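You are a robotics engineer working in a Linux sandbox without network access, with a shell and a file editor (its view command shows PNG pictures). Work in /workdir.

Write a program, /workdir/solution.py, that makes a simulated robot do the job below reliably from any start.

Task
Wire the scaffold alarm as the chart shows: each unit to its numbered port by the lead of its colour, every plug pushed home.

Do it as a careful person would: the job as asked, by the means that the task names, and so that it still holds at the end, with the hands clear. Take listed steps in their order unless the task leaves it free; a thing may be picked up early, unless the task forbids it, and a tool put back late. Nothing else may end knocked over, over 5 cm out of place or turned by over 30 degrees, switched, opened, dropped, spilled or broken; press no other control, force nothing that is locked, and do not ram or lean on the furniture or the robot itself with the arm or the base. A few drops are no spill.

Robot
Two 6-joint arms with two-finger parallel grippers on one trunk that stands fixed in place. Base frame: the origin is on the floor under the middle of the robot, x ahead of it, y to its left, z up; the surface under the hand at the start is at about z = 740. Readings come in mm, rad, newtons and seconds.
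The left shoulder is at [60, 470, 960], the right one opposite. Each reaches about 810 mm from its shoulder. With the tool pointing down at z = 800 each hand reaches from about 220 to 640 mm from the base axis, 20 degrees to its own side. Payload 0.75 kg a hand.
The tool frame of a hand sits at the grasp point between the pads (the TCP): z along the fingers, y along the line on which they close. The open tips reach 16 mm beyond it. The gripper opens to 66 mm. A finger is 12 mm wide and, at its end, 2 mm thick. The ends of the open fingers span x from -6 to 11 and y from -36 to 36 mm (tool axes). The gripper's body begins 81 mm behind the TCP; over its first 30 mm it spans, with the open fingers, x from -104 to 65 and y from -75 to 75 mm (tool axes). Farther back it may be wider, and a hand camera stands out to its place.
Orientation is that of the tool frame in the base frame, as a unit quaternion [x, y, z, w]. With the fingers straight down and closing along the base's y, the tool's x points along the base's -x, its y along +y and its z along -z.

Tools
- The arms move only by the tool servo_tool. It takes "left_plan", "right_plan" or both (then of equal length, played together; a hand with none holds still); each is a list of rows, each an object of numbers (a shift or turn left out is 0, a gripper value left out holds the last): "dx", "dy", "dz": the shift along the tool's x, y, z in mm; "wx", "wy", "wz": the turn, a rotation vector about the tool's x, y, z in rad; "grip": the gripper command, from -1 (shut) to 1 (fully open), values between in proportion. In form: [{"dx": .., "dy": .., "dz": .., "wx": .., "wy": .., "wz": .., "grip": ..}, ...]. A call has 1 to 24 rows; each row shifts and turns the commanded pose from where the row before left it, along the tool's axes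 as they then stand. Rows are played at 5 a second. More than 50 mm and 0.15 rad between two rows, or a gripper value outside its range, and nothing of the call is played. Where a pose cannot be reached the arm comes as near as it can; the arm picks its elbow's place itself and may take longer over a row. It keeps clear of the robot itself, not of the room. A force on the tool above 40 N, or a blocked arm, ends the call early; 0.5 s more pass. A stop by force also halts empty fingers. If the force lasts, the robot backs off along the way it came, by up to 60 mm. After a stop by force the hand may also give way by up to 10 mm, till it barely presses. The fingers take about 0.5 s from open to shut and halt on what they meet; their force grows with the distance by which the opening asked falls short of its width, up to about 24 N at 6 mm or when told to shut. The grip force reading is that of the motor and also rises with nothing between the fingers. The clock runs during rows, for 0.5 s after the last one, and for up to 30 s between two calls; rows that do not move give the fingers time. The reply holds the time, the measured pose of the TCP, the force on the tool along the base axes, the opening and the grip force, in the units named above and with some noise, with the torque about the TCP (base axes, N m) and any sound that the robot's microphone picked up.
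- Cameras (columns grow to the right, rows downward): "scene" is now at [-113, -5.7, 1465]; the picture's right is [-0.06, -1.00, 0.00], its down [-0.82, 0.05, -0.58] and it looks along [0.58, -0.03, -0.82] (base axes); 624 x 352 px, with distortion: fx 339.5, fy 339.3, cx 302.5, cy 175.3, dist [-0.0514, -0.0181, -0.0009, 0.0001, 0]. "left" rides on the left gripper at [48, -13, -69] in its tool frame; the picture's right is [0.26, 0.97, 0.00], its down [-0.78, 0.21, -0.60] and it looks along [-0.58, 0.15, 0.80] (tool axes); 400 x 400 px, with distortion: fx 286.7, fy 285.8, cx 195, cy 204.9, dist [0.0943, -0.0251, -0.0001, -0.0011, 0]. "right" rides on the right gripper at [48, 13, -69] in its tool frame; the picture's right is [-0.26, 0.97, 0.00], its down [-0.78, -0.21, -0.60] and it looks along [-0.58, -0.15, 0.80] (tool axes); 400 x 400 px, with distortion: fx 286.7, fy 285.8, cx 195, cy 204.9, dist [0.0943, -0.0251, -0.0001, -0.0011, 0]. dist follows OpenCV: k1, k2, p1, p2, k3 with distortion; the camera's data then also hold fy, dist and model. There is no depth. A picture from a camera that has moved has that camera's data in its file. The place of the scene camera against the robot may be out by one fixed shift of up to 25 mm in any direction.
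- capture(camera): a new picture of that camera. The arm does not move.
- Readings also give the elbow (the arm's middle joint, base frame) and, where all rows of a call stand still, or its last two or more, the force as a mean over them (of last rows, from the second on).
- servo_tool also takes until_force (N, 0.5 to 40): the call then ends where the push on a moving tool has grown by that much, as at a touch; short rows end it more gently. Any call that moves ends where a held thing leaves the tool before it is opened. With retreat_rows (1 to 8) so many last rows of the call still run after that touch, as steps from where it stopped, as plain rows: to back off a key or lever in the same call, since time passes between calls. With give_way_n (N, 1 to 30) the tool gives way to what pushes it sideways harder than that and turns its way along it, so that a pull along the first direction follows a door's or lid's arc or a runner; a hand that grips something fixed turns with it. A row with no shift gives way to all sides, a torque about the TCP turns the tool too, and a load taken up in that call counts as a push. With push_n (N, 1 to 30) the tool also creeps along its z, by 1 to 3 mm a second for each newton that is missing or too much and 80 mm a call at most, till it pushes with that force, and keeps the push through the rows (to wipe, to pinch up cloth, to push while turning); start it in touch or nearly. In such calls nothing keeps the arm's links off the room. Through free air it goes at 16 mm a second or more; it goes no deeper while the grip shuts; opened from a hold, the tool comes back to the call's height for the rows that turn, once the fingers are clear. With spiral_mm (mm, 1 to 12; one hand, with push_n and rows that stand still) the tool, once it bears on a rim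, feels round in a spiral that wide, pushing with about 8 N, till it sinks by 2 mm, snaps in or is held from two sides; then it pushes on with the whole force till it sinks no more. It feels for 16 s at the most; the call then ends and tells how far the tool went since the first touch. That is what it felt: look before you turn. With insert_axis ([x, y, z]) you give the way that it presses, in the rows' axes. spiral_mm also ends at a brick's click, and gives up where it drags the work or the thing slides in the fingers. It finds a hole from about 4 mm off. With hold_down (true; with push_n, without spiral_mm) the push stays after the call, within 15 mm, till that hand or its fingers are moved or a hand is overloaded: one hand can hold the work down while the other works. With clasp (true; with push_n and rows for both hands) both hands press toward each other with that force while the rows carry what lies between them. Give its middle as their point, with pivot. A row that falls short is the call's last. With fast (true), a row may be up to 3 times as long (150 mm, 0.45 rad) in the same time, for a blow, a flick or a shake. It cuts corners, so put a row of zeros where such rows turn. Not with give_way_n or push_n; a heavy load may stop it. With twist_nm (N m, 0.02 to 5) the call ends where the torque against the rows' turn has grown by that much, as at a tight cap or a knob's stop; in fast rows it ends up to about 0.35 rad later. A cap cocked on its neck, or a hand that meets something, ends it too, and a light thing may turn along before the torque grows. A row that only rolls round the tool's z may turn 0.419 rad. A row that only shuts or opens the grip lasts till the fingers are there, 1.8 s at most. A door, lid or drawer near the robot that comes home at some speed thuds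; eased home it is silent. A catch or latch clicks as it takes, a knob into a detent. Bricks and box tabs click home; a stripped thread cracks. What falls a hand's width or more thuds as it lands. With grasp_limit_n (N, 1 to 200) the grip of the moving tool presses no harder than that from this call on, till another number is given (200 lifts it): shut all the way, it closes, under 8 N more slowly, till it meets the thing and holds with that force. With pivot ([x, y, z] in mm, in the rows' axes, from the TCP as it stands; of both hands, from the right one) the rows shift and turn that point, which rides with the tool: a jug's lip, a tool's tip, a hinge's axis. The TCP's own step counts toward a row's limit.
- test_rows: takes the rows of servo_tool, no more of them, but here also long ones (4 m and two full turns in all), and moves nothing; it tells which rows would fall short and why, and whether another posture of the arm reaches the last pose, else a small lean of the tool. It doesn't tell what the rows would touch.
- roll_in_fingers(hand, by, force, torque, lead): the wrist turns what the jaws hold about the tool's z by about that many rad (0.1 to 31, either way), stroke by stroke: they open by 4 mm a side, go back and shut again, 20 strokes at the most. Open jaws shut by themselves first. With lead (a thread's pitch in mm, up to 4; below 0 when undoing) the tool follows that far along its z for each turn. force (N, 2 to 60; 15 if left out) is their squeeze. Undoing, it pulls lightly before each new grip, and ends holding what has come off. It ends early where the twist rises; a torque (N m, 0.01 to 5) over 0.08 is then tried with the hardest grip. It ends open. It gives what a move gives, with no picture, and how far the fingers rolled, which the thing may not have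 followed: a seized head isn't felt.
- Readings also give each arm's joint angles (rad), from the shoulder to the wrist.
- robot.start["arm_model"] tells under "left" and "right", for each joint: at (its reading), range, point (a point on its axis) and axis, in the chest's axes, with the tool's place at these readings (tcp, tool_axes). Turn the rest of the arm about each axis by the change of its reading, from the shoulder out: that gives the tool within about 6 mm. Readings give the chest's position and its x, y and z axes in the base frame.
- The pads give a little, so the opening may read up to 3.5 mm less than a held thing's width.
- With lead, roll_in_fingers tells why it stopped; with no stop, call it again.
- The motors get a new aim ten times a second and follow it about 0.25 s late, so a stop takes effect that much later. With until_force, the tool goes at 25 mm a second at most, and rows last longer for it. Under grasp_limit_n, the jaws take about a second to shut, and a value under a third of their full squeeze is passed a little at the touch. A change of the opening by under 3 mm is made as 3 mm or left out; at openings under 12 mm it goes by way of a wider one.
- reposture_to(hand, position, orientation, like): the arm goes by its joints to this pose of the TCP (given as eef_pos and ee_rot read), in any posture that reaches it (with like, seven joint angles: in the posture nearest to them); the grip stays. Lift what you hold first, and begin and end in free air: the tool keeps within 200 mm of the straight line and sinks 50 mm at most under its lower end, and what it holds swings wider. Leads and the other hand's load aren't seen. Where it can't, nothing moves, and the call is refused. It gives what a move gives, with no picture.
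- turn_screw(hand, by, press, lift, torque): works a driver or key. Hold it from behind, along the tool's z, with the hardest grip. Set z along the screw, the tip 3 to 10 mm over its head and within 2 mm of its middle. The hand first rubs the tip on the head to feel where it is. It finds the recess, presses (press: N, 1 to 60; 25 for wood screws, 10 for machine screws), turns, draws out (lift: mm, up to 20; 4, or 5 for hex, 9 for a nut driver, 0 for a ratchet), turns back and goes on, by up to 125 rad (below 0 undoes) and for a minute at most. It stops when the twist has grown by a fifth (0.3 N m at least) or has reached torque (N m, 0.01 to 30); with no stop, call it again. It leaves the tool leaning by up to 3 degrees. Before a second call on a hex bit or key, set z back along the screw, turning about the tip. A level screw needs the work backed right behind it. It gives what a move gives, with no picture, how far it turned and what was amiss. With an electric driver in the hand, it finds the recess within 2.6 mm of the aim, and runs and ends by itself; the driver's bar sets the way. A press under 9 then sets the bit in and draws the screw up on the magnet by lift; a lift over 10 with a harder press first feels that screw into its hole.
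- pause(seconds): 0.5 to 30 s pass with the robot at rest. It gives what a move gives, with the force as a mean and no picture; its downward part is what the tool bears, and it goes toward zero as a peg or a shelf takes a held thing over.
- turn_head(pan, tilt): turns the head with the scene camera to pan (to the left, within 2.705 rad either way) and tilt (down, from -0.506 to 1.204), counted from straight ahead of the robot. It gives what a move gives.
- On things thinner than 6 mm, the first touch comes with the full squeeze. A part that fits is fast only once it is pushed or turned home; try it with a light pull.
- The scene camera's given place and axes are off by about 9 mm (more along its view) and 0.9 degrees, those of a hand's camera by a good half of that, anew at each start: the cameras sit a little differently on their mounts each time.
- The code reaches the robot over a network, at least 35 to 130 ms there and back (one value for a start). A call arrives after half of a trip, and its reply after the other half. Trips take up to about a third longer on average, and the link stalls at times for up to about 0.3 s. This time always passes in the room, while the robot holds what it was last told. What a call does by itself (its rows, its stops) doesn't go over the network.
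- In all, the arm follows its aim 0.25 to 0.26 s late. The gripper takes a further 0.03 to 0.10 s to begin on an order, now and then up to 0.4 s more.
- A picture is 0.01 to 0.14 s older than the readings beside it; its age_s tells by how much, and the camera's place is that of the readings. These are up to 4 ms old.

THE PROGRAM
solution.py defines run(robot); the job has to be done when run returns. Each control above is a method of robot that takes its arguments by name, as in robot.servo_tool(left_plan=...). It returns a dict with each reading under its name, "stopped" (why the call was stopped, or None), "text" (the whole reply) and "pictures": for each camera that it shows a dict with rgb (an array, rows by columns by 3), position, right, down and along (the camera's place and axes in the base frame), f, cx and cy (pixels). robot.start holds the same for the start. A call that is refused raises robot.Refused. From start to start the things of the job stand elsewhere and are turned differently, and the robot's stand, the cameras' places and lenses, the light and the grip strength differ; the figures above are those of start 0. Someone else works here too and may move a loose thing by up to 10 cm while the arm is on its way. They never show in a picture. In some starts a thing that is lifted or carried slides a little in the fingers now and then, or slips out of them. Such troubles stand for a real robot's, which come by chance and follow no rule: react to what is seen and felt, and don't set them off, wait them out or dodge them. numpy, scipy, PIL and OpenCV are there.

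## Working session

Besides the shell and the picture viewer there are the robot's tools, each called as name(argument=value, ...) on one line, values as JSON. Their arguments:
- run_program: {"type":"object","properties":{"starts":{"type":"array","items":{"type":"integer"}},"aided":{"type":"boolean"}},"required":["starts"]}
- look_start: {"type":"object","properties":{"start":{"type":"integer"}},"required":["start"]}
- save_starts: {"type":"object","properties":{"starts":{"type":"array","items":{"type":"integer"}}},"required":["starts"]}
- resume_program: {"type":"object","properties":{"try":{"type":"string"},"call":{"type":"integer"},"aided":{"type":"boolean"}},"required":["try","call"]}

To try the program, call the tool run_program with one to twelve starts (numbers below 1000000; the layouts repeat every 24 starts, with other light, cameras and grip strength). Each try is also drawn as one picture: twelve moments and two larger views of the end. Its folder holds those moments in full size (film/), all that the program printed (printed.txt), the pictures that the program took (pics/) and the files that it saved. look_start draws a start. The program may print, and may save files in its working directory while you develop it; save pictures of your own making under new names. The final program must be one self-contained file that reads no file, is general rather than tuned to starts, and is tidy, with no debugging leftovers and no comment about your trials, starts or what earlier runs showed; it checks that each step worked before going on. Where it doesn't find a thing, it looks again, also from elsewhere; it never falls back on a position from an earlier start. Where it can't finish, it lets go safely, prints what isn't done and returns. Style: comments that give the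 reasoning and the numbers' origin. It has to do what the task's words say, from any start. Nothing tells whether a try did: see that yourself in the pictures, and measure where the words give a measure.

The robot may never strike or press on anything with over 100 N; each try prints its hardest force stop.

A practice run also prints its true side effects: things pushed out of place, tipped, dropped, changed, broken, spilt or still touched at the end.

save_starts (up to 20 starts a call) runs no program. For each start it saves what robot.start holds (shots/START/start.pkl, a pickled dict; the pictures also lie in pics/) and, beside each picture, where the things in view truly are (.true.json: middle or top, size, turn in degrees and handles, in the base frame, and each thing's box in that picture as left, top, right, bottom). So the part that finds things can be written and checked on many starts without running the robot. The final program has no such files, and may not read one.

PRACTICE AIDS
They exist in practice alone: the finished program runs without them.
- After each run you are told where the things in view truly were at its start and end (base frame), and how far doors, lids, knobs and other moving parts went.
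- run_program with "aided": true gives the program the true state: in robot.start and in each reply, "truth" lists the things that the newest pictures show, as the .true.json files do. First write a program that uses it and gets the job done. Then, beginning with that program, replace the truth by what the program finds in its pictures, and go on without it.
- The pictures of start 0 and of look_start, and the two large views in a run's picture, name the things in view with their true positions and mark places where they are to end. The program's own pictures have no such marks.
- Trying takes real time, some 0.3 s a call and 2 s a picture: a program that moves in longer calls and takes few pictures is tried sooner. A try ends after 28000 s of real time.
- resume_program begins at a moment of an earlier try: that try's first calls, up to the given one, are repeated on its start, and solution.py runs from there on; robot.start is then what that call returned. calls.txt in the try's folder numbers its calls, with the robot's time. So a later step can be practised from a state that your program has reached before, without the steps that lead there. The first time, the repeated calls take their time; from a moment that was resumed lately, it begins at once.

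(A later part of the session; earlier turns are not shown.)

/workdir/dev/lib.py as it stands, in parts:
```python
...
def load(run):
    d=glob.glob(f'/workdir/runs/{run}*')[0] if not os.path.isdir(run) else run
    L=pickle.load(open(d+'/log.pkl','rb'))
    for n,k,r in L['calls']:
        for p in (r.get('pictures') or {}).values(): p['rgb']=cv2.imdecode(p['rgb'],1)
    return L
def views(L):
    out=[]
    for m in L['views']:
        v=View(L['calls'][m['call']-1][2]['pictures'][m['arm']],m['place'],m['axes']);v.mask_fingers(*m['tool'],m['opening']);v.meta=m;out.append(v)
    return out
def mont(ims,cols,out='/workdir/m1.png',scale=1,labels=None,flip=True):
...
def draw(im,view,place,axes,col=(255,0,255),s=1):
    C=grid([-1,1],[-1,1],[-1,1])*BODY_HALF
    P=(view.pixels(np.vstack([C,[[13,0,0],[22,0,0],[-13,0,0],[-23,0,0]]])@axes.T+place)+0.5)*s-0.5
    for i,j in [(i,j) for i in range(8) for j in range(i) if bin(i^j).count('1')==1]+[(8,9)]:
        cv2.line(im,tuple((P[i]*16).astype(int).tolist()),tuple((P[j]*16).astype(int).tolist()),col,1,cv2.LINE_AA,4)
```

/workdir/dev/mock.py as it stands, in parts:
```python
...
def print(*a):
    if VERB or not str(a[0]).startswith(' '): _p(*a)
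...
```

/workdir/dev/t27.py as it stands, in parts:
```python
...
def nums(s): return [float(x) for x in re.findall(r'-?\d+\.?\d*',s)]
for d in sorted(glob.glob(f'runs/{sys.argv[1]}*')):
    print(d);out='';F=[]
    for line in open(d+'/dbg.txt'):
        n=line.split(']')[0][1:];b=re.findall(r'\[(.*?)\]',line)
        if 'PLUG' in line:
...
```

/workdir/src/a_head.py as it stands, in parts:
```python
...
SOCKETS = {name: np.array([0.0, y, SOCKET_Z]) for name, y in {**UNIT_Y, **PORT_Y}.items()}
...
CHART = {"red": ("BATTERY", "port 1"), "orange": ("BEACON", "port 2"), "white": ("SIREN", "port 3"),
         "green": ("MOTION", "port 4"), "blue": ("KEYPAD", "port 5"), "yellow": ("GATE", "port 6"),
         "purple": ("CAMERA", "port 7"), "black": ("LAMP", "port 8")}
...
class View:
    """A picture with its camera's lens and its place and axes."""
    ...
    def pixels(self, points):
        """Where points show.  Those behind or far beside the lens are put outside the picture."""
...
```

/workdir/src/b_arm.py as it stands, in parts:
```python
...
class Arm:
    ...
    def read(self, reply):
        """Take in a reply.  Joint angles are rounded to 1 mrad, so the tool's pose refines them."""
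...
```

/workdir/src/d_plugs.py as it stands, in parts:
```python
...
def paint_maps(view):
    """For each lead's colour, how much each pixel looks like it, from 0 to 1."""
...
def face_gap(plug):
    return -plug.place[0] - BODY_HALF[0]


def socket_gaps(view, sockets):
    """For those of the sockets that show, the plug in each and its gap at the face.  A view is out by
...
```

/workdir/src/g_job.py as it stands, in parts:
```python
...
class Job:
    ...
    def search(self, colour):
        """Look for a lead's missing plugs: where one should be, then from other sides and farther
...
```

run_program(starts=[241,259,258,262,263,243,244,247])

```text
start 241: the program ran to its end; ended at 893 s after 584 calls; force stops 0; side effects: none; picture: runs/021_start241/film.png
truly, at the start (base frame, mm): red lead middle [428.0, 275.0, 743.0]; red plug middle [428.0, 456.0, 746.0], turned -44.0 degrees; red plug middle [427.0, 93.0, 746.0], turned -42.0 degrees; white lead middle [324.0, 248.0, 743.0]; white plug middle [314.0, 429.0, 746.0], turned -41.0 degrees; white plug middle [335.0, 67.0, 746.0], turned -44.0 degrees; orange lead middle [502.0, 242.0, 743.0]; orange plug middle [511.0, 423.0, 746.0], turned -48.0 degrees; orange plug middle [493.0, 60.0, 746.0], turned -48.0 degrees; blue lead middle [386.0, 303.0, 743.0]; blue plug middle [395.0, 485.0, 746.0], turned -47.0 degrees; blue plug middle [378.0, 122.0, 746.0], turned -49.0 degrees; green lead middle [393.0, -181.0, 743.0]; green plug middle [399.0, 1.0, 746.0], turned -47.0 degrees; green plug middle [388.0, -362.0, 746.0], turned -50.0 degrees; purple lead middle [521.0, -203.0, 743.0]
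truly, at the end (base frame, mm): red lead middle [467.0, 300.0, 757.0]; red plug middle [537.0, 435.0, 776.0], turned 90.0 degrees; red plug middle [537.0, 176.0, 776.0], turned 57.0 degrees; white lead middle [465.0, 234.0, 766.0]; white plug middle [536.0, 370.0, 776.0], turned 96.0 degrees; white plug middle [536.0, 104.0, 775.0], turned -175.0 degrees; orange lead middle [456.0, 216.0, 761.0]; orange plug middle [537.0, 305.0, 776.0], turned 89.0 degrees; orange plug middle [536.0, 140.0, 776.0], turned 148.0 degrees; blue lead middle [452.0, 131.0, 761.0]; blue plug middle [536.0, 240.0, 775.0], turned 74.0 degrees; blue plug middle [537.0, 32.0, 776.0], turned 95.0 degrees; green lead middle [452.0, -41.0, 761.0]; green plug middle [536.0, 68.0, 776.0], turned -88.0 degrees; green plug middle [537.0, -140.0, 776.0], turned -6.0 degrees; purple lead middle [455.0, -139.0, 760.0]
[584] All sixteen plugs are home.
[584] cpu 93 pics 77

start 259: the program ran to its end; ended at 1038 s after 655 calls; force stops 2, the hardest at 40 N; side effects: none; picture: runs/021_start259/film.png
truly, at the start (base frame, mm): red lead middle [441.0, 281.0, 743.0]; red plug middle [431.0, 462.0, 746.0], turned -41.0 degrees; red plug middle [452.0, 99.0, 746.0], turned -39.0 degrees; white lead middle [340.0, 257.0, 743.0]; white plug middle [336.0, 438.0, 746.0], turned -43.0 degrees; white plug middle [345.0, 75.0, 746.0], turned -46.0 degrees; orange lead middle [504.0, 347.0, 744.0]; orange plug middle [501.0, 527.0, 746.0], turned -58.0 degrees; orange plug middle [502.0, 166.0, 747.0], turned -90.0 degrees; blue lead middle [497.0, 269.0, 744.0]; blue plug middle [501.0, 449.0, 747.0], turned -80.0 degrees; blue plug middle [491.0, 89.0, 746.0], turned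 -47.0 degrees; green lead middle [426.0, -256.0, 756.0]; green plug middle [403.0, -75.0, 746.0], turned 8.0 degrees; green plug middle [443.0, -438.0, 748.0], turned -171.0 degrees; purple lead middle [526.0, -227.0, 743.0]
truly, at the end (base frame, mm): red lead middle [467.0, 302.0, 757.0]; red plug middle [537.0, 435.0, 776.0], turned 90.0 degrees; red plug middle [537.0, 176.0, 776.0], turned -86.0 degrees; white lead middle [464.0, 234.0, 772.0]; white plug middle [536.0, 370.0, 776.0], turned 90.0 degrees; white plug middle [536.0, 104.0, 777.0], turned 65.0 degrees; orange lead middle [466.0, 194.0, 762.0]; orange plug middle [536.0, 305.0, 776.0], turned 89.0 degrees; orange plug middle [536.0, 140.0, 776.0], turned -175.0 degrees; blue lead middle [454.0, 135.0, 754.0]; blue plug middle [537.0, 240.0, 776.0], turned 89.0 degrees; blue plug middle [537.0, 32.0, 776.0], turned 92.0 degrees; green lead middle [473.0, -53.0, 771.0]; green plug middle [537.0, 68.0, 776.0], turned 90.0 degrees; green plug middle [537.0, -140.0, 776.0], turned 91.0 degrees; purple lead middle [459.0, -136.0, 765.0]
[146] Trying again: the fingers didn't get down beside the orange plug
[158] Trying again: the orange plug sits badly in the fingers
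[395] Trying again: the green plug sits badly in the fingers
[655] All sixteen plugs are home.
[655] cpu 116 pics 87

start 258: the program ran to its end; ended at 1418 s after 730 calls; force stops 0; side effects: none; picture: runs/021_start258/film.png
truly, at the start (base frame, mm): red lead middle [335.0, 146.0, 743.0]; red plug middle [329.0, 327.0, 746.0], turned -42.0 degrees; red plug middle [341.0, -36.0, 746.0], turned -40.0 degrees; white lead middle [230.0, 203.0, 743.0]; white plug middle [270.0, 382.0, 746.0], turned 93.0 degrees; white plug middle [254.0, 18.0, 746.0], turned 107.0 degrees; orange lead middle [407.0, 123.0, 743.0]; orange plug middle [415.0, 304.0, 746.0], turned -47.0 degrees; orange plug middle [399.0, -59.0, 746.0], turned -48.0 degrees; blue lead middle [251.0, 100.0, 743.0]; blue plug middle [280.0, 280.0, 746.0], turned -52.0 degrees; blue plug middle [223.0, -79.0, 746.0], turned -55.0 degrees; green lead middle [297.0, -347.0, 743.0]; green plug middle [293.0, -166.0, 746.0], turned -132.0 degrees; green plug middle [301.0, -529.0, 746.0], turned -47.0 degrees; purple lead middle [400.0, -340.0, 743.0]
truly, at the end (base frame, mm): red lead middle [338.0, 169.0, 751.0]; red plug middle [437.0, 285.0, 776.0], turned 94.0 degrees; red plug middle [342.0, -6.0, 746.0], turned 123.0 degrees; white lead middle [355.0, 85.0, 763.0]; white plug middle [437.0, 220.0, 776.0], turned 90.0 degrees; white plug middle [437.0, -46.0, 776.0], turned 88.0 degrees; orange lead middle [346.0, 71.0, 758.0]; orange plug middle [437.0, 155.0, 776.0], turned 84.0 degrees; orange plug middle [437.0, -10.0, 776.0], turned 92.0 degrees; blue lead middle [352.0, -18.0, 763.0]; blue plug middle [437.0, 90.0, 776.0], turned 93.0 degrees; blue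 plug middle [437.0, -118.0, 776.0], turned 70.0 degrees; green lead middle [352.0, -192.0, 764.0]; green plug middle [437.0, -82.0, 776.0], turned 46.0 degrees; green plug middle [437.0, -290.0, 776.0], turned 89.0 degrees; purple lead middle [347.0, -274.0, 757.0]
[189] Trying again: the red plug is no longer where it was
[195] Trying again: the red plug is no longer where it was
[201] Trying again: the red plug is no longer where it was
[235] Trying again: the red plug is no longer where it was
[270] Trying again: the red plug is no longer where it was
[357] Trying again: no red plug is to be seen
[362] Trying again: the red plug is no longer where it was
[625] Trying again: the red plug is no longer where it was
[716] Trying again: the red plug is no longer where it was
[730] Not done: red into port 1
[730] cpu 239 pics 167

start 262: the program ran to its end; ended at 1128 s after 680 calls; force stops 0; side effects: none; picture: runs/021_start262/film.png
truly, at the start (base frame, mm): red lead middle [373.0, 377.0, 743.0]; red plug middle [415.0, 553.0, 746.0], turned -51.0 degrees; red plug middle [331.0, 199.0, 746.0], turned -56.0 degrees; white lead middle [245.0, 351.0, 743.0]; white plug middle [261.0, 532.0, 746.0], turned -50.0 degrees; white plug middle [230.0, 170.0, 746.0], turned -53.0 degrees; orange lead middle [406.0, 309.0, 743.0]; orange plug middle [423.0, 490.0, 746.0], turned -43.0 degrees; orange plug middle [389.0, 128.0, 746.0], turned -51.0 degrees; blue lead middle [296.0, 393.0, 743.0]; blue plug middle [320.0, 574.0, 746.0], turned -51.0 degrees; blue plug middle [273.0, 213.0, 746.0], turned -54.0 degrees; green lead middle [302.0, -162.0, 743.0]; green plug middle [307.0, 19.0, 746.0], turned -44.0 degrees; green plug middle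 [303.0, -342.0, 746.0], turned -51.0 degrees; purple lead middle [377.0, -126.0, 743.0]
truly, at the end (base frame, mm): red lead middle [369.0, 351.0, 758.0]; red plug middle [436.0, 485.0, 776.0], turned -87.0 degrees; red plug middle [437.0, 226.0, 776.0], turned -90.0 degrees; white lead middle [363.0, 282.0, 771.0]; white plug middle [436.0, 420.0, 776.0], turned 92.0 degrees; white plug middle [436.0, 154.0, 776.0], turned -102.0 degrees; orange lead middle [366.0, 266.0, 778.0]; orange plug middle [436.0, 355.0, 776.0], turned 87.0 degrees; orange plug middle [436.0, 190.0, 776.0], turned -95.0 degrees; blue lead middle [350.0, 184.0, 767.0]; blue plug middle [437.0, 290.0, 776.0], turned 89.0 degrees; blue plug middle [437.0, 82.0, 776.0], turned 99.0 degrees; green lead middle [352.0, 9.0, 762.0]; green plug middle [437.0, 118.0, 776.0], turned -37.0 degrees; green plug middle [437.0, -90.0, 776.0], turned -69.0 degrees; purple lead middle [359.0, -87.0, 758.0]
[515] The plug in LAMP is not home.
[568] The plug in LAMP is not home.
[624] The plug in LAMP is not home.
[679] The plug in LAMP is not home.
[680] Not done: black into LAMP
[680] cpu 101 pics 110

start 263: the program ran to its end; ended at 854 s after 541 calls; force stops 0; side effects: none; picture: runs/021_start263/film.png
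truly, at the start (base frame, mm): red lead middle [344.0, 321.0, 743.0]; red plug middle [338.0, 502.0, 747.0], turned -89.0 degrees; red plug middle [349.0, 140.0, 746.0], turned -40.0 degrees; white lead middle [242.0, 327.0, 743.0]; white plug middle [239.0, 509.0, 746.0], turned -42.0 degrees; white plug middle [244.0, 145.0, 746.0], turned -48.0 degrees; orange lead middle [407.0, 329.0, 743.0]; orange plug middle [424.0, 510.0, 746.0], turned -50.0 degrees; orange plug middle [391.0, 148.0, 746.0], turned -51.0 degrees; blue lead middle [313.0, 394.0, 743.0]; blue plug middle [360.0, 571.0, 746.0], turned -9.0 degrees; blue plug middle [266.0, 219.0, 746.0], turned -55.0 degrees; green lead middle [361.0, -203.0, 744.0]; green plug middle [294.0, -35.0, 746.0], turned 20.0 degrees; green plug middle [402.0, -378.0, 746.0], turned -149.0 degrees; purple lead middle [405.0, -111.0, 743.0]
truly, at the end (base frame, mm): red lead middle [366.0, 352.0, 760.0]; red plug middle [437.0, 485.0, 776.0], turned -89.0 degrees; red plug middle [436.0, 226.0, 775.0], turned -99.0 degrees; white lead middle [367.0, 284.0, 766.0]; white plug middle [437.0, 420.0, 776.0], turned 90.0 degrees; white plug middle [437.0, 154.0, 776.0], turned -87.0 degrees; orange lead middle [379.0, 267.0, 764.0]; orange plug middle [437.0, 355.0, 776.0], turned 86.0 degrees; orange plug middle [436.0, 190.0, 775.0], turned -116.0 degrees; blue lead middle [353.0, 182.0, 758.0]; blue plug middle [437.0, 290.0, 776.0], turned 89.0 degrees; blue plug middle [437.0, 82.0, 776.0], turned -177.0 degrees; green lead middle [352.0, 10.0, 763.0]; green plug middle [437.0, 118.0, 776.0], turned 89.0 degrees; green plug middle [437.0, -90.0, 776.0], turned -68.0 degrees; purple lead middle [358.0, -88.0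, 762.0]
[245] Trying again: the fingers didn't get down beside the green plug
[255] Trying again: the fingers didn't get down beside the green plug
[327] Trying again: the red plug has slipped out
[541] All sixteen plugs are home.
[541] cpu 87 pics 72

start 243: the program ran to its end; ended at 950 s after 593 calls; force stops 5, the hardest at 40 N; side effects: none; picture: runs/021_start243/film.png
truly, at the start (base frame, mm): red lead middle [403.0, 246.0, 743.0]; red plug middle [403.0, 427.0, 746.0], turned -45.0 degrees; red plug middle [402.0, 64.0, 746.0], turned -42.0 degrees; white lead middle [287.0, 301.0, 743.0]; white plug middle [281.0, 483.0, 746.0], turned -43.0 degrees; white plug middle [293.0, 120.0, 746.0], turned -46.0 degrees; orange lead middle [452.0, 331.0, 743.0]; orange plug middle [480.0, 510.0, 746.0], turned -54.0 degrees; orange plug middle [423.0, 151.0, 746.0], turned -90.0 degrees; blue lead middle [393.0, 250.0, 745.0]; blue plug middle [350.0, 428.0, 746.0], turned 29.0 degrees; blue plug middle [449.0, 78.0, 746.0], turned -56.0 degrees; green lead middle [326.0, -171.0, 743.0]; green plug middle [326.0, 11.0, 746.0], turned -44.0 degrees; green plug middle [327.0, -352.0, 746.0], turned -48.0 degrees; purple lead middle [443.0, -187.0, 743.0]
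truly, at the end (base frame, mm): red lead middle [416.0, 297.0, 759.0]; red plug middle [487.0, 435.0, 776.0], turned 90.0 degrees; red plug middle [487.0, 176.0, 776.0], turned -118.0 degrees; white lead middle [412.0, 234.0, 762.0]; white plug middle [487.0, 370.0, 776.0], turned 90.0 degrees; white plug middle [487.0, 104.0, 776.0], turned 112.0 degrees; orange lead middle [402.0, 229.0, 759.0]; orange plug middle [487.0, 305.0, 776.0], turned 89.0 degrees; orange plug middle [487.0, 140.0, 775.0], turned -167.0 degrees; blue lead middle [415.0, 145.0, 760.0]; blue plug middle [487.0, 240.0, 776.0], turned -91.0 degrees; blue plug middle [486.0, 32.0, 777.0], turned -91.0 degrees; green lead middle [402.0, -41.0, 762.0]; green plug middle [487.0, 68.0, 776.0], turned -88.0 degrees; green plug middle [487.0, -140.0, 776.0], turned 99.0 degrees; purple lead middle [407.0, -140.0, 759.0]
[212] Trying again: the blue plug is no longer where it was
[291] Trying again: the blue plug has slipped out
[336] Trying again: the blue plug sits badly in the fingers
[519] Trying again: the white plug sits badly in the fingers
[593] All sixteen plugs are home.
[593] cpu 101 pics 84

start 244: the program ran to its end; ended at 954 s after 616 calls; force stops 0; side effects: none; picture: runs/021_start244/film.png
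truly, at the start (base frame, mm): red lead middle [396.0, 209.0, 743.0]; red plug middle [398.0, 390.0, 746.0], turned -45.0 degrees; red plug middle [394.0, 27.0, 746.0], turned -43.0 degrees; white lead middle [290.0, 187.0, 743.0]; white plug middle [272.0, 368.0, 746.0], turned -39.0 degrees; white plug middle [308.0, 6.0, 746.0], turned -42.0 degrees; orange lead middle [462.0, 148.0, 743.0]; orange plug middle [455.0, 330.0, 746.0], turned -43.0 degrees; orange plug middle [469.0, -34.0, 746.0], turned -43.0 degrees; blue lead middle [340.0, 187.0, 743.0]; blue plug middle [330.0, 369.0, 746.0], turned -41.0 degrees; blue plug middle [350.0, 6.0, 746.0], turned -43.0 degrees; green lead middle [340.0, -277.0, 743.0]; green plug middle [336.0, -95.0, 746.0], turned -43.0 degrees; green plug middle [344.0, -459.0, 746.0], turned -46.0 degrees; purple lead middle [438.0, -203.0, 743.0]
truly, at the end (base frame, mm): red lead middle [416.0, 199.0, 758.0]; red plug middle [487.0, 335.0, 776.0], turned 90.0 degrees; red plug middle [486.0, 77.0, 776.0], turned 176.0 degrees; white lead middle [411.0, 134.0, 763.0]; white plug middle [486.0, 270.0, 776.0], turned 87.0 degrees; white plug middle [487.0, 4.0, 776.0], turned 95.0 degrees; orange lead middle [404.0, 122.0, 764.0]; orange plug middle [486.0, 205.0, 776.0], turned 90.0 degrees; orange plug middle [487.0, 40.0, 776.0], turned 103.0 degrees; blue lead middle [403.0, 31.0, 758.0]; blue plug middle [487.0, 140.0, 776.0], turned -53.0 degrees; blue plug middle [487.0, -68.0, 776.0], turned 92.0 degrees; green lead middle [398.0, -139.0, 772.0]; green plug middle [487.0, -32.0, 776.0], turned 90.0 degrees; green plug middle [487.0, -240.0, 776.0], turned 83.0 degrees; purple lead middle [394.0, -224.0, 761.0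]
[200] Trying again: the fingers didn't get down beside the black plug
[209] Trying again: the fingers didn't get down beside the black plug
[219] Trying again: the fingers didn't get down beside the black plug
[221] The hand is not clear yet: stopped in row 4 (right hand): the held thing left the tool; the commanded pose is now the measured one
[229] Trying again: the fingers didn't get down beside the black plug
[244] Trying again: the black plug sits badly in the fingers
[259] Trying again: the black plug sits badly in the fingers
[534] Trying again: the white plug sits badly in the fingers
[616] All sixteen plugs are home.
[616] cpu 110 pics 84

start 247: the program ran to its end; ended at 1026 s after 649 calls; force stops 1, the hardest at 40 N; side effects: none; picture: runs/021_start247/film.png
truly, at the start (base frame, mm): red lead middle [419.0, 248.0, 743.0]; red plug middle [476.0, 421.0, 746.0], turned -24.0 degrees; red plug middle [385.0, 69.0, 746.0], turned -5.0 degrees; white lead middle [283.0, 279.0, 743.0]; white plug middle [279.0, 460.0, 746.0], turned -48.0 degrees; white plug middle [291.0, 97.0, 746.0], turned -52.0 degrees; orange lead middle [471.0, 154.0, 743.0]; orange plug middle [469.0, 336.0, 746.0], turned -51.0 degrees; orange plug middle [472.0, -28.0, 746.0], turned -45.0 degrees; blue lead middle [327.0, 219.0, 743.0]; blue plug middle [311.0, 400.0, 746.0], turned -41.0 degrees; blue plug middle [339.0, 38.0, 746.0], turned -48.0 degrees; green lead middle [352.0, -288.0, 743.0]; green plug middle [352.0, -106.0, 746.0], turned -45.0 degrees; green plug middle [351.0, -469.0, 746.0], turned -48.0 degrees; purple lead middle [427.0, -242.0, 743.0]
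truly, at the end (base frame, mm): red lead middle [416.0, 251.0, 756.0]; red plug middle [486.0, 384.0, 776.0], turned 92.0 degrees; red plug middle [487.0, 126.0, 776.0], turned 98.0 degrees; white lead middle [416.0, 183.0, 766.0]; white plug middle [487.0, 320.0, 776.0], turned 90.0 degrees; white plug middle [487.0, 54.0, 776.0], turned 83.0 degrees; orange lead middle [407.0, 168.0, 759.0]; orange plug middle [487.0, 255.0, 776.0], turned 100.0 degrees; orange plug middle [486.0, 90.0, 776.0], turned -5.0 degrees; blue lead middle [403.0, 81.0, 758.0]; blue plug middle [487.0, 190.0, 776.0], turned 75.0 degrees; blue plug middle [487.0, -18.0, 776.0], turned 90.0 degrees; green lead middle [402.0, -89.0, 761.0]; green plug middle [487.0, 18.0, 776.0], turned 89.0 degrees; green plug middle [487.0, -190.0, 775.0], turned 107.0 degrees; purple lead middle [397.0, -175.0, 756.0]
[393] Trying again: the fingers didn't get down beside the black plug
[403] Trying again: the fingers didn't get down beside the black plug
[413] Trying again: the fingers didn't get down beside the black plug
[423] Trying again: the fingers didn't get down beside the black plug
[433] Trying again: the fingers didn't get down beside the black plug
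[443] Trying again: the fingers didn't get down beside the black plug
[453] Trying again: the fingers didn't get down beside the black plug
[463] Trying again: the fingers didn't get down beside the yellow plug
[473] Trying again: the fingers didn't get down beside the yellow plug
[521] Trying again: the fingers didn't get down beside the yellow plug
[531] Trying again: the fingers didn't get down beside the yellow plug
[649] All sixteen plugs are home.
[649] cpu 119 pics 84
```

```bash
cd /workdir; cp -r src src_021; cat dev/g.sh; grep -E "PLUG|seen|search|Trying" runs/021_start258/dbg.txt | awk -F'[][]' '$2>=150 && $2<=275' | cut -c1-170 | head -50; echo; grep -E "inspect LAMP|not home|PLUG black|seen|home|held" runs/021_start262/dbg.txt | awk -F'[][]' '$2>=490' | cut -c1-150
```

```text
#!/bin/bash
# g.sh RUN FROM TO [all]
if [ -z "$4" ]; then grep -v -e "  down [83] " -e "  down -1" -e "push [24567] " /workdir/runs/$1*/dbg.txt; else cat /workdir/runs/$1*/dbg.txt; fi | awk -F'[][]' -v a=$2 -v b=$3 '($2>=a && $2<=b)' | sed 's/the force on the tool passed.*/40N/; s/yaw, tilt, roll/ytr/; s/ rest None//' | cut -c1-150
[157] PLUG red BATTERY [-122.  429.    7.] 95 0.9 left cost 0.44 yaw, tilt, roll [95. 24.  0.] rest None
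[161]    seen [-120.7  427.7    6.6] 92 0.88 [-0.03  0.    1.  ]
[187]    search red [-109.2   94.1   -1.6] 0.62 [([-108.0, 92.0], -84, 0.65)]
[187] PLUG red port 1 [-108.   92.    6.] -84 0.65 left cost 0.34 yaw, tilt, roll [-84.  20.   0.] rest None
[189] Trying again: the red plug is no longer where it was
[191]    search red [-107.8   92.4   -1.6] 0.62 []
[193]    search red [-60.  180.   -1.6] 0.62 [([-107.0, 95.0], -82, 0.82)]
[193] PLUG red port 1 [-107.   95.    9.] -82 0.82 left cost 0.57 yaw, tilt, roll [-82.  20.   0.] rest None
[195] Trying again: the red plug is no longer where it was
[197]    search red [-107.4   94.6   -1.6] 0.62 []
[199]    search red [-60.  180.   -1.6] 0.62 [([-108.0, 95.0], -82, 0.83)]
[199] PLUG red port 1 [-108.   95.    9.] -82 0.83 left cost 0.52 yaw, tilt, roll [-82.  24.  -8.] rest None
[201] Trying again: the red plug is no longer where it was
[203]    search red [-107.9   94.7   -1.6] 0.62 []
[205]    search red [-60.  180.   -1.6] 0.62 []
[207]    search red [-107.9   94.7    0. ] 0.62 []
[209]    search red [-60.    0.   -1.6] 0.62 []
[211]    search red [-180.   180.    -1.6] 0.62 []
[213]    search red [-180.     0.    -1.6] 0.62 []
[215]    search red [-60. 180.   0.] 0.62 []
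[218]    search red [-60.   0.   0.] 0.62 []
[221]    search red [-180.  180.    0.] 0.62 []
[224]    search red [-180.    0.    0.] 0.62 []
[226]    search red [-107.9   94.7    1.6] 0.62 []
[229]    search red [-60.  360.   -1.6] 0.62 []
[231]    search red [-107.9   94.7   -1.6] 0.48 []
[233]    search red [-60.  180.   -1.6] 0.48 [([-108.0, 94.0], -82, 0.81)]
[233] PLUG red port 1 [-108.   94.    9.] -82 0.81 left cost 0.47 yaw, tilt, roll [-82.  20.   0.] rest None
[235] Trying again: the red plug is no longer where it was
[237]    search red [-107.7   94.5   -1.6] 0.62 []
[239]    search red [-60.  180.   -1.6] 0.62 []
[241]    search red [-107.7   94.5    0. ] 0.62 []
[243]    search red [-60.    0.   -1.6] 0.62 []
[245]    search red [-180.   180.    -1.6] 0.62 []
[247]    search red [-180.     0.    -1.6] 0.62 []
[249]    search red [-60. 180.   0.] 0.62 []
[252]    search red [-60.   0.   0.] 0.62 []
[255]    search red [-180.  180.    0.] 0.62 []
[258]    search red [-180.    0.    0.] 0.62 []
[260]    search red [-107.7   94.5    1.6] 0.62 []
[263]    search red [-60.  360.   -1.6] 0.62 []
[265]    search red [-107.7   94.5   -1.6] 0.48 []
[267]    search red [-60.  180.   -1.6] 0.48 [([-110.0, 130.0], 87, 0.51)]
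[267] PLUG red port 1 [-110.  130.    7.] 87 0.51 right cost 1.03 yaw, tilt, roll [87. 24.  0.] rest None
[270] Trying again: the red plug is no longer where it was
[272]    search red [-110.2  130.3    1.6] 0.62 []
[274]    search red [-60.  180.    1.6] 0.62 []

[496]    home [23. 24.]
[509]    inspect LAMP 0.9 1.1 1.0
[511]    inspect LAMP 0.88 1.3 1.5
[513]    inspect LAMP 0.81 2.0 2.5
[515]    inspect LAMP 0.84 1.7 1.7
[515] The plug in LAMP is not home.
[517] PLUG black LAMP [ -14. -384.   36.] 0 0.86 right cost 0.48 yaw, tilt, roll [ 0. 20. -7.] rest None
[519]    seen [ -14.2 -384.1   35.7] 0 0.85 [ 0.   -0.24  0.97]
[538]    held 11.9 pin [2.1 0.  0. ] pitch -1 0.71 grip [-3.3 -0.   5.6]
[549]    home [ 26. -18.]
[553]    inspect LAMP 0.89 0.7 1.4
[555]    inspect LAMP 0.86 0.5 0.8
[557]    inspect LAMP 0.84 1.6 2.4
[559]    inspect LAMP 0.85 1.5 1.5
[568] The plug in LAMP is not home.
[571] PLUG black LAMP [ -14. -384.   36.] 0 0.87 right cost 0.5 yaw, tilt, roll [ 0. 20. -7.] rest None
[573]    seen [ -14.3 -384.4   35.7] 0 0.85 [ 0.   -0.25  0.97]
[594]    held 11.9 pin [ 1.2 -0.2  0. ] pitch -1 0.68 grip [-4.9  0.2  4. ]
[605]    home [ 25. -12.]
[609]    inspect LAMP 0.9 0.8 1.0
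[611]    inspect LAMP 0.9 1.3 1.5
[613]    inspect LAMP 0.81 1.3 2.3
[615]    inspect LAMP 0.85 0.9 0.9
[624] The plug in LAMP is not home.
[627] PLUG black LAMP [ -14. -384.   36.] 0 0.86 right cost 0.51 yaw, tilt, roll [ 0. 20. -6.] rest None
[629]    seen [ -14.3 -384.5   35.6] 0 0.86 [ 0.   -0.24  0.97]
[649]    held 11.9 pin [ 3.1 -0.   1.5] pitch 2 0.69 grip [-5.4  0.   5.5]
[660]    home [ 23. -12.]
[664]    inspect LAMP 0.9 1.0 1.1
[666]    inspect LAMP 0.87 0.9 0.9
[668]    inspect LAMP 0.82 1.4 2.5
[670]    inspect LAMP 0.83 1.4 1.4
[679] The plug in LAMP is not home.
```

```bash
cd /workdir && cat dev/t30.py; python dev/t30.py 021_start258 186 196; cp m1.png m2.png; cat > dev/t49.py <<'E'
# socket fits with overlay: t49.py RUN 'sockets' 'calls'
exec(open('dev/lib.py').read())
L=load(sys.argv[1]);V=views(L);want=eval(sys.argv[3]);ims=[];lab=[]
for v in V:
    if v.meta['call'] in want:
        v.paint=paint_maps(v);G=socket_gaps(v,SOCKETS)
        print(v.meta['call'],v.meta['pose'].round(1),{k:(round(float(p.likeness),2),round(float(face_gap(p)),1),round(float(p.place[2]),1)) for k,(p,g) in G.items()})
        for s in sys.argv[2].split(','):
            if s in G:
                p=G[s][0];k=5;im=cv2.resize(np.clip(v.rgb,0,255).astype(np.uint8),None,fx=k,fy=k,interpolation=cv2.INTER_CUBIC);im=(255*(im/255.)**0.7).astype(np.uint8);raw=im.copy()
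                draw(im,v,p.place,p.axes,(0,255,255),k);u=(v.pixels(p.place[None]+[4,0,0])[0]*k).astype(int)+190
                for x in raw,im: ims.append(cv2.copyMakeBorder(x,190,190,190,190,0)[u[1]-190:u[1]+190,u[0]-190:u[0]+190]);lab.append(f"{v.meta['call']} {s} {G[s][1]:.1f}")
mont(ims,4,labels=lab)
E
python dev/t49.py 021_start262 LAMP '(509,511,513,515)'
```

```text
# raw hand views in a call range: t30.py RUN FROM TO [scale] [cols]
exec(open('dev/lib.py').read())
L=load(sys.argv[1]);a,b=int(sys.argv[2]),int(sys.argv[3]);M=[m for m in L['views'] if a<=m['call']<=b][:12]
mont([255*(L['calls'][m['call']-1][2]['pictures'][m['arm']]['rgb']/255.)**0.8 for m in M],int(sys.argv[5]) if len(sys.argv)>5 else 4,scale=float(sys.argv[4]) if len(sys.argv)>4 else 0.9,labels=[m['call'] for m in M])
509 [ -57.9 -474.2  137.3    1.6    0.     0. ] {'CAMERA': (0.99, 0.0, 36.7), 'GATE': (0.9, -0.0, 36.7), 'LAMP': (0.9, 1.0, 36.3)}
511 [ -56.5 -545.6  137.4    1.6    0.     0. ] {'GATE': (0.92, -0.2, 37.0), 'LAMP': (0.88, 1.4, 36.8)}
513 [-118.3 -448.   141.3    0.8    0.     0. ] {'CAMERA': (0.98, -0.3, 36.8), 'GATE': (0.88, -0.7, 36.6), 'LAMP': (0.81, 2.0, 36.1)}
515 [-144.7 -384.8  142.7   -0.     0.     0. ] {'LAMP': (0.85, 1.7, 35.9)}
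```

View /workdir/m2.png

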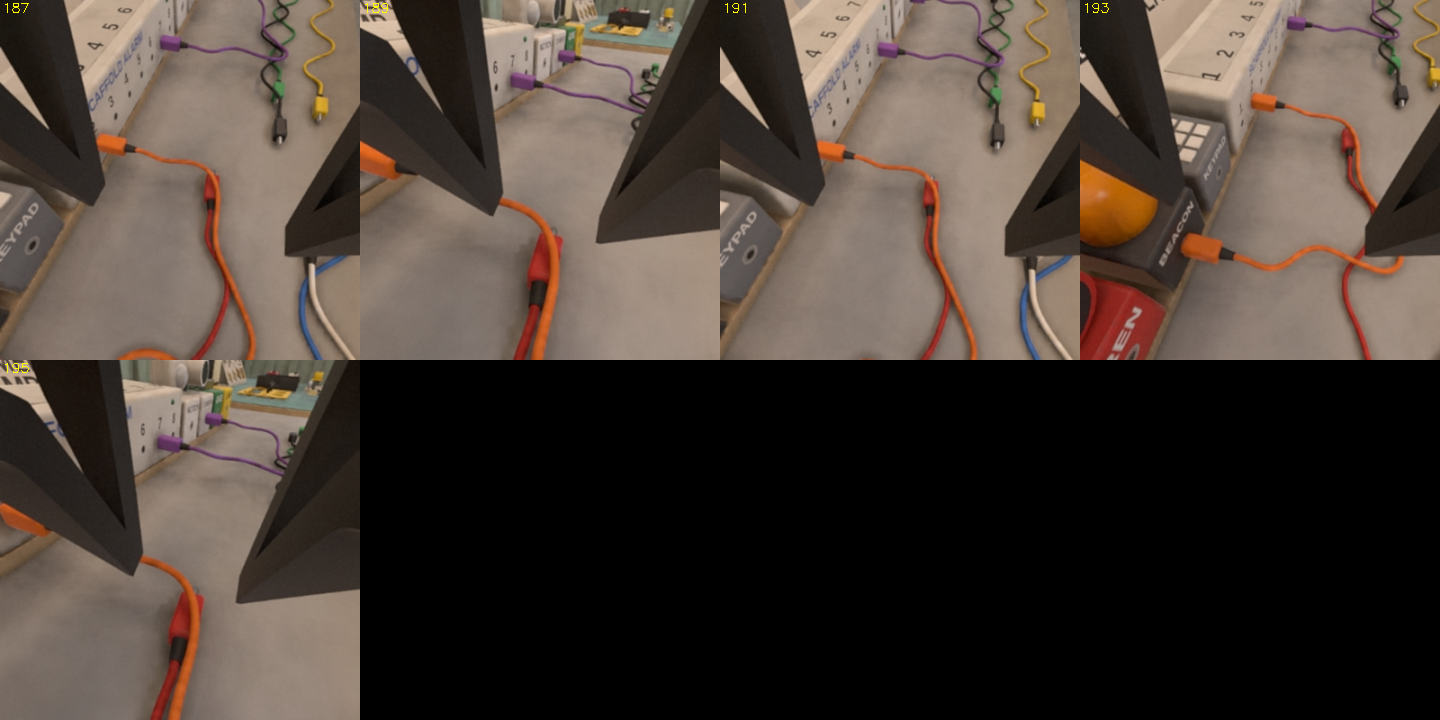

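View /workdir/m1.png

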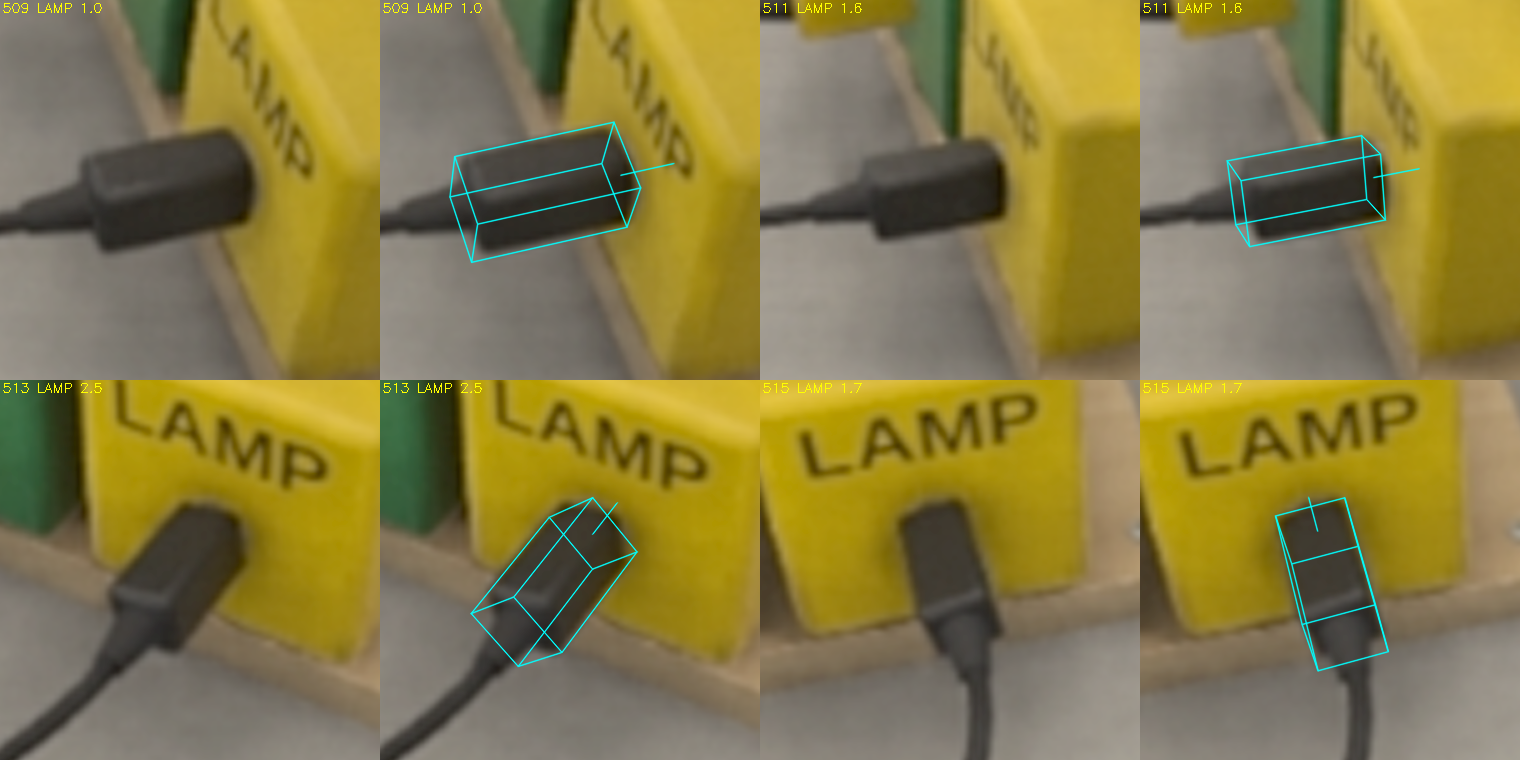

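```bash
cd /workdir && cat > dev/t50.py <<'E'
# the last hover view before each failed attempt: t50.py RUNPREFIX [max per run+colour]
exec(open('dev/lib.py').read())
import re
ims=[];lab=[]
for d in sorted(glob.glob(f'runs/{sys.argv[1]}*')):
    L=None;n={}
    for line in open(d+'/dbg.txt'):
        if '   seen' in line: call=int(line[1:line.index(']')]);place=np.array([float(x) for x in re.findall(r'\[(.*?)\]',line)[1].split()])
        m=re.search(r"Trying again: (.*)",line)
        if m and 'no longer' not in m[1] and 'to be seen' not in m[1]:
            col=[c for c in CHART if c in m[1]];k=(col[0] if col else '?');n[k]=n.get(k,0)+1
            if n[k]>int(sys.argv[2]): continue
            L=L or load(d);M=[x for x in L['views'] if x['call']==call][0]
            v=View(L['calls'][call-1][2]['pictures'][M['arm']],M['place'],M['axes']);u=v.pixels(place[None])[0].astype(int)+110
            ims.append(255*(cv2.copyMakeBorder(v.rgb,110,110,110,110,0)[u[1]-110:u[1]+110,u[0]-110:u[0]+110]/255)**0.8)
            lab.append(f"{d.split('start')[1]} {call} {k[:3]} "+('down' if 'get down' in m[1] else 'badly' if 'badly' in m[1] else 'slip' if 'slip' in m[1] else m[1][-12:]))
mont(ims,7,labels=lab)
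E
python dev/t50.py 021 4
```

```text
(no output)
```

View /workdir/m1.png

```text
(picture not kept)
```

```bash
cd /workdir && python dev/t27.py 021 | grep -B1 -A1 -E "Trying|runs/" | grep -v "^--" | grep -v "no longer" | cut -c1-175 | head -90
```

```text
runs/021_start241
  49 pur port 7  r (-32,-70,6) 91 c1.5 s0 t24 r-16 | w11.9 held(2,2,2) g(-3,5) home@22

runs/021_start243
  49 ora port 2  l (-77,100,7) -96 c0.8 s0 t24 r8 | w11.9 held(-0,0,1) g(0,3) home@22
 210 blu port 5  l (-20,7,7) -58 c2.8 s0 t20 r24 |
 212 bla port 8  r (-118,-91,7) 93 c0.3 s0 t24 r0 | w11.9 held(0,-2,-2) g(-2,4) home@18
 279 blu port 5  l (-52,55,17) -114 c2.6 s14 t28 r16 | w10.9
     [291] Trying again: the blue plug has slipped out
 297 blu KEYPAD  l (-144,306,7) 100 c0.2 s0 t24 r0 | w11.9 held(-1,1,4) g(-2,3) home@22
 326 blu port 5  l (-71,-51,10) -92 c0.7 s0 t18 r8 | w11.9
     [336] Trying again: the blue plug sits badly in the fingers
 342 blu port 5  l (-87,-56,10) -88 c0.4 s0 t22 r0 | w11.9 held(-3,-2,-9) g(3,-2) slant-14 home@22!
 481 whi port 3  l (-208,72,7) -89 c0.7 s0 t24 r-8 | w12.2 held(-5,-2,-6) g(2,4) jamm@29!!!! held(-1,0,1) g(3,4)
     [519] Trying again: the white plug sits badly in the fingers
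 527 whi SIREN   l (-212,314,7) 78 c0.4 s0 t24 r0 | w11.9 held(-0,-0,-1) g(-1,2) home@18

runs/021_start244
  49 ora port 2  l (-31,15,6) -86 c1.4 s0 t24 r16 | w11.9 held(-1,-0,1) g(2,6) home@18
 192 bla port 8  r (-111,-116,6) 79 c0.5 s0 t24 r8 |
     [200] Trying again: the fingers didn't get down beside the black plug
 202 bla port 8  r (-112,-116,7) 79 c0.6 s0 t24 r8 |
     [209] Trying again: the fingers didn't get down beside the black plug
 211 bla port 8  r (-109,-114,7) 76 c0.8 s0 t20 r8 |
     [219] Trying again: the fingers didn't get down beside the black plug

 221 bla port 8  r (-107,-113,6) 76 c0.8 s0 t24 r0 |
     [229] Trying again: the fingers didn't get down beside the black plug
 231 bla port 8  r (-106,-112,6) 76 c1.1 s14 t28 r0 | w11.9 held(-13,10,45) g(8,5)
     [244] Trying again: the black plug sits badly in the fingers
 250 bla port 8  r (-169,-145,6) 44 c1.4 s0 t40 r-8 | w12.4
     [259] Trying again: the black plug sits badly in the fingers
 266 bla port 8  r (-181,-155,6) 34 c1.7 s-14 t40 r0 | w11.9 held(-1,-0,-1) g(0,5) home@22
 519 whi port 3  l (-193,57,11) -93 c1.2 s0 t46 r0 | w11.9 held(-6,-3,-2) g(5,4)
     [534] Trying again: the white plug sits badly in the fingers
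 542 whi SIREN   l (-218,319,9) 74 c0.3 s0 t17 r0 | w11.9 held(-2,-1,-1) g(-1,3) miss@7 held(-0,0,1) g(-0,3) home@12

runs/021_start247
  49 ora BEACON  l (-30,335,6) 88 c4.7 s-166 t36 r16 STAGE | w11.9 put-163.  338.    9.
 385 bla port 8  r (-185,-107,7) 91 c0.4 s0 t24 r8 |
     [393] Trying again: the fingers didn't get down beside the black plug
 395 bla port 8  r (-186,-108,8) 89 c0.7 s0 t24 r8 |
     [403] Trying again: the fingers didn't get down beside the black plug
 405 bla port 8  r (-184,-106,7) 89 c0.7 s0 t28 r8 |
     [413] Trying again: the fingers didn't get down beside the black plug
 415 bla port 8  r (-183,-106,6) 89 c0.7 s0 t28 r8 |
     [423] Trying again: the fingers didn't get down beside the black plug
 425 bla port 8  r (-182,-107,7) 87 c0.8 s0 t28 r8 |
     [433] Trying again: the fingers didn't get down beside the black plug
 435 bla port 8  r (-180,-107,7) 87 c0.8 s0 t24 r8 |
     [443] Trying again: the fingers didn't get down beside the black plug
 445 bla port 8  r (-180,-109,8) 86 c0.9 s0 t28 r8 |
     [453] Trying again: the fingers didn't get down beside the black plug
 455 yel port 6  r (-192,-110,8) 85 c0.6 s0 t24 r8 |
     [463] Trying again: the fingers didn't get down beside the yellow plug
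 465 yel port 6  r (-188,-108,8) 84 c0.8 s0 t28 r8 |
     [473] Trying again: the fingers didn't get down beside the yellow plug
 475 yel GATE    r (-211,-478,7) -93 c0.4 s0 t28 r0 | w11.8 held(-1,-0,2) g(-2,4) miss@7 held(-1,0,1) g(-1,4) home@18
 513 yel port 6  r (-187,-108,7) 70 c1.1 s0 t20 r8 |
     [521] Trying again: the fingers didn't get down beside the yellow plug
 523 yel port 6  r (-187,-108,7) 70 c1.2 s0 t20 r8 |
     [531] Trying again: the fingers didn't get down beside the yellow plug
 533 yel port 6  r (-187,-108,8) 69 c1.3 s0 t20 r16 | w11.9 held(-1,0,2) g(-4,5) home@12

runs/021_start258
  49 ora port 2  l (-51,40,7) -91 c0.8 s0 t20 r8 | w11.9 held(-0,-0,1) g(1,4) home@22
 187 red port 1  l (-108,92,6) -84 c0.3 s0 t20 r0 |
 193 red port 1  l (-107,95,9) -82 c0.6 s0 t20 r0 |
 199 red port 1  l (-108,95,9) -82 c0.5 s0 t24 r-8 |
 233 red port 1  l (-108,94,9) -82 c0.5 s0 t20 r0 |
 267 red port 1  r (-110,130,7) 87 c1.0 s0 t24 r0 |

     [357] Trying again: no red plug is to be seen
 359 red port 1  l (-108,94,7) -84 c0.7 s0 t24 r0 |
 362 bla LAMP    r (-134,-363,6) -90 c0.7 s0 t24 r0 | w11.9 held(2,0,0) g(-4,0) miss@7 held(-1,0,1) g(-3,0) home@18
 623 red port 1  l (-113,93,8) -72 c1.0 s-14 t24 r-8 |
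 625 yel port 6  r (-205,-49,6) 90 c1.2 s0 t24 r16 | w11.9 held(2,1,2) g(-3,4) home@18
 714 red port 1  l (-112,94,8) -71 c0.9 s0 t20 r0 |


runs/021_start259
  49 pur port 7  r (-23,-96,6) 90 c2.3 s-14 t20 r-16 | w11.9 held(0,1,0) g(0,5) home@22
 138 ora BEACON  l (-49,379,7) 71 c1.3 s0 t28 r-16 |
     [146] Trying again: the fingers didn't get down beside the orange plug
 148 ora BEACON  l (-50,379,7) 69 c1.5 s-14 t20 r-8 | w12.4
     [158] Trying again: the orange plug sits badly in the fingers
 164 ora BEACON  l (-121,342,6) 63 c0.3 s0 t24 r0 | w11.9 held(-1,-0,0) g(3,2) home@18
 379 gre port 4  l (-174,-55,7) 56 c1.5 s-14 t20 r-8 | w17.0 w16.2 lift16.2
     [395] Trying again: the green plug sits badly in the fingers
 404 gre port 4  l (-199,-33,7) 157 c2.2 s14 t20 r16 | w11.9 held(-3,-1,1) g(-4,4) home@18
```

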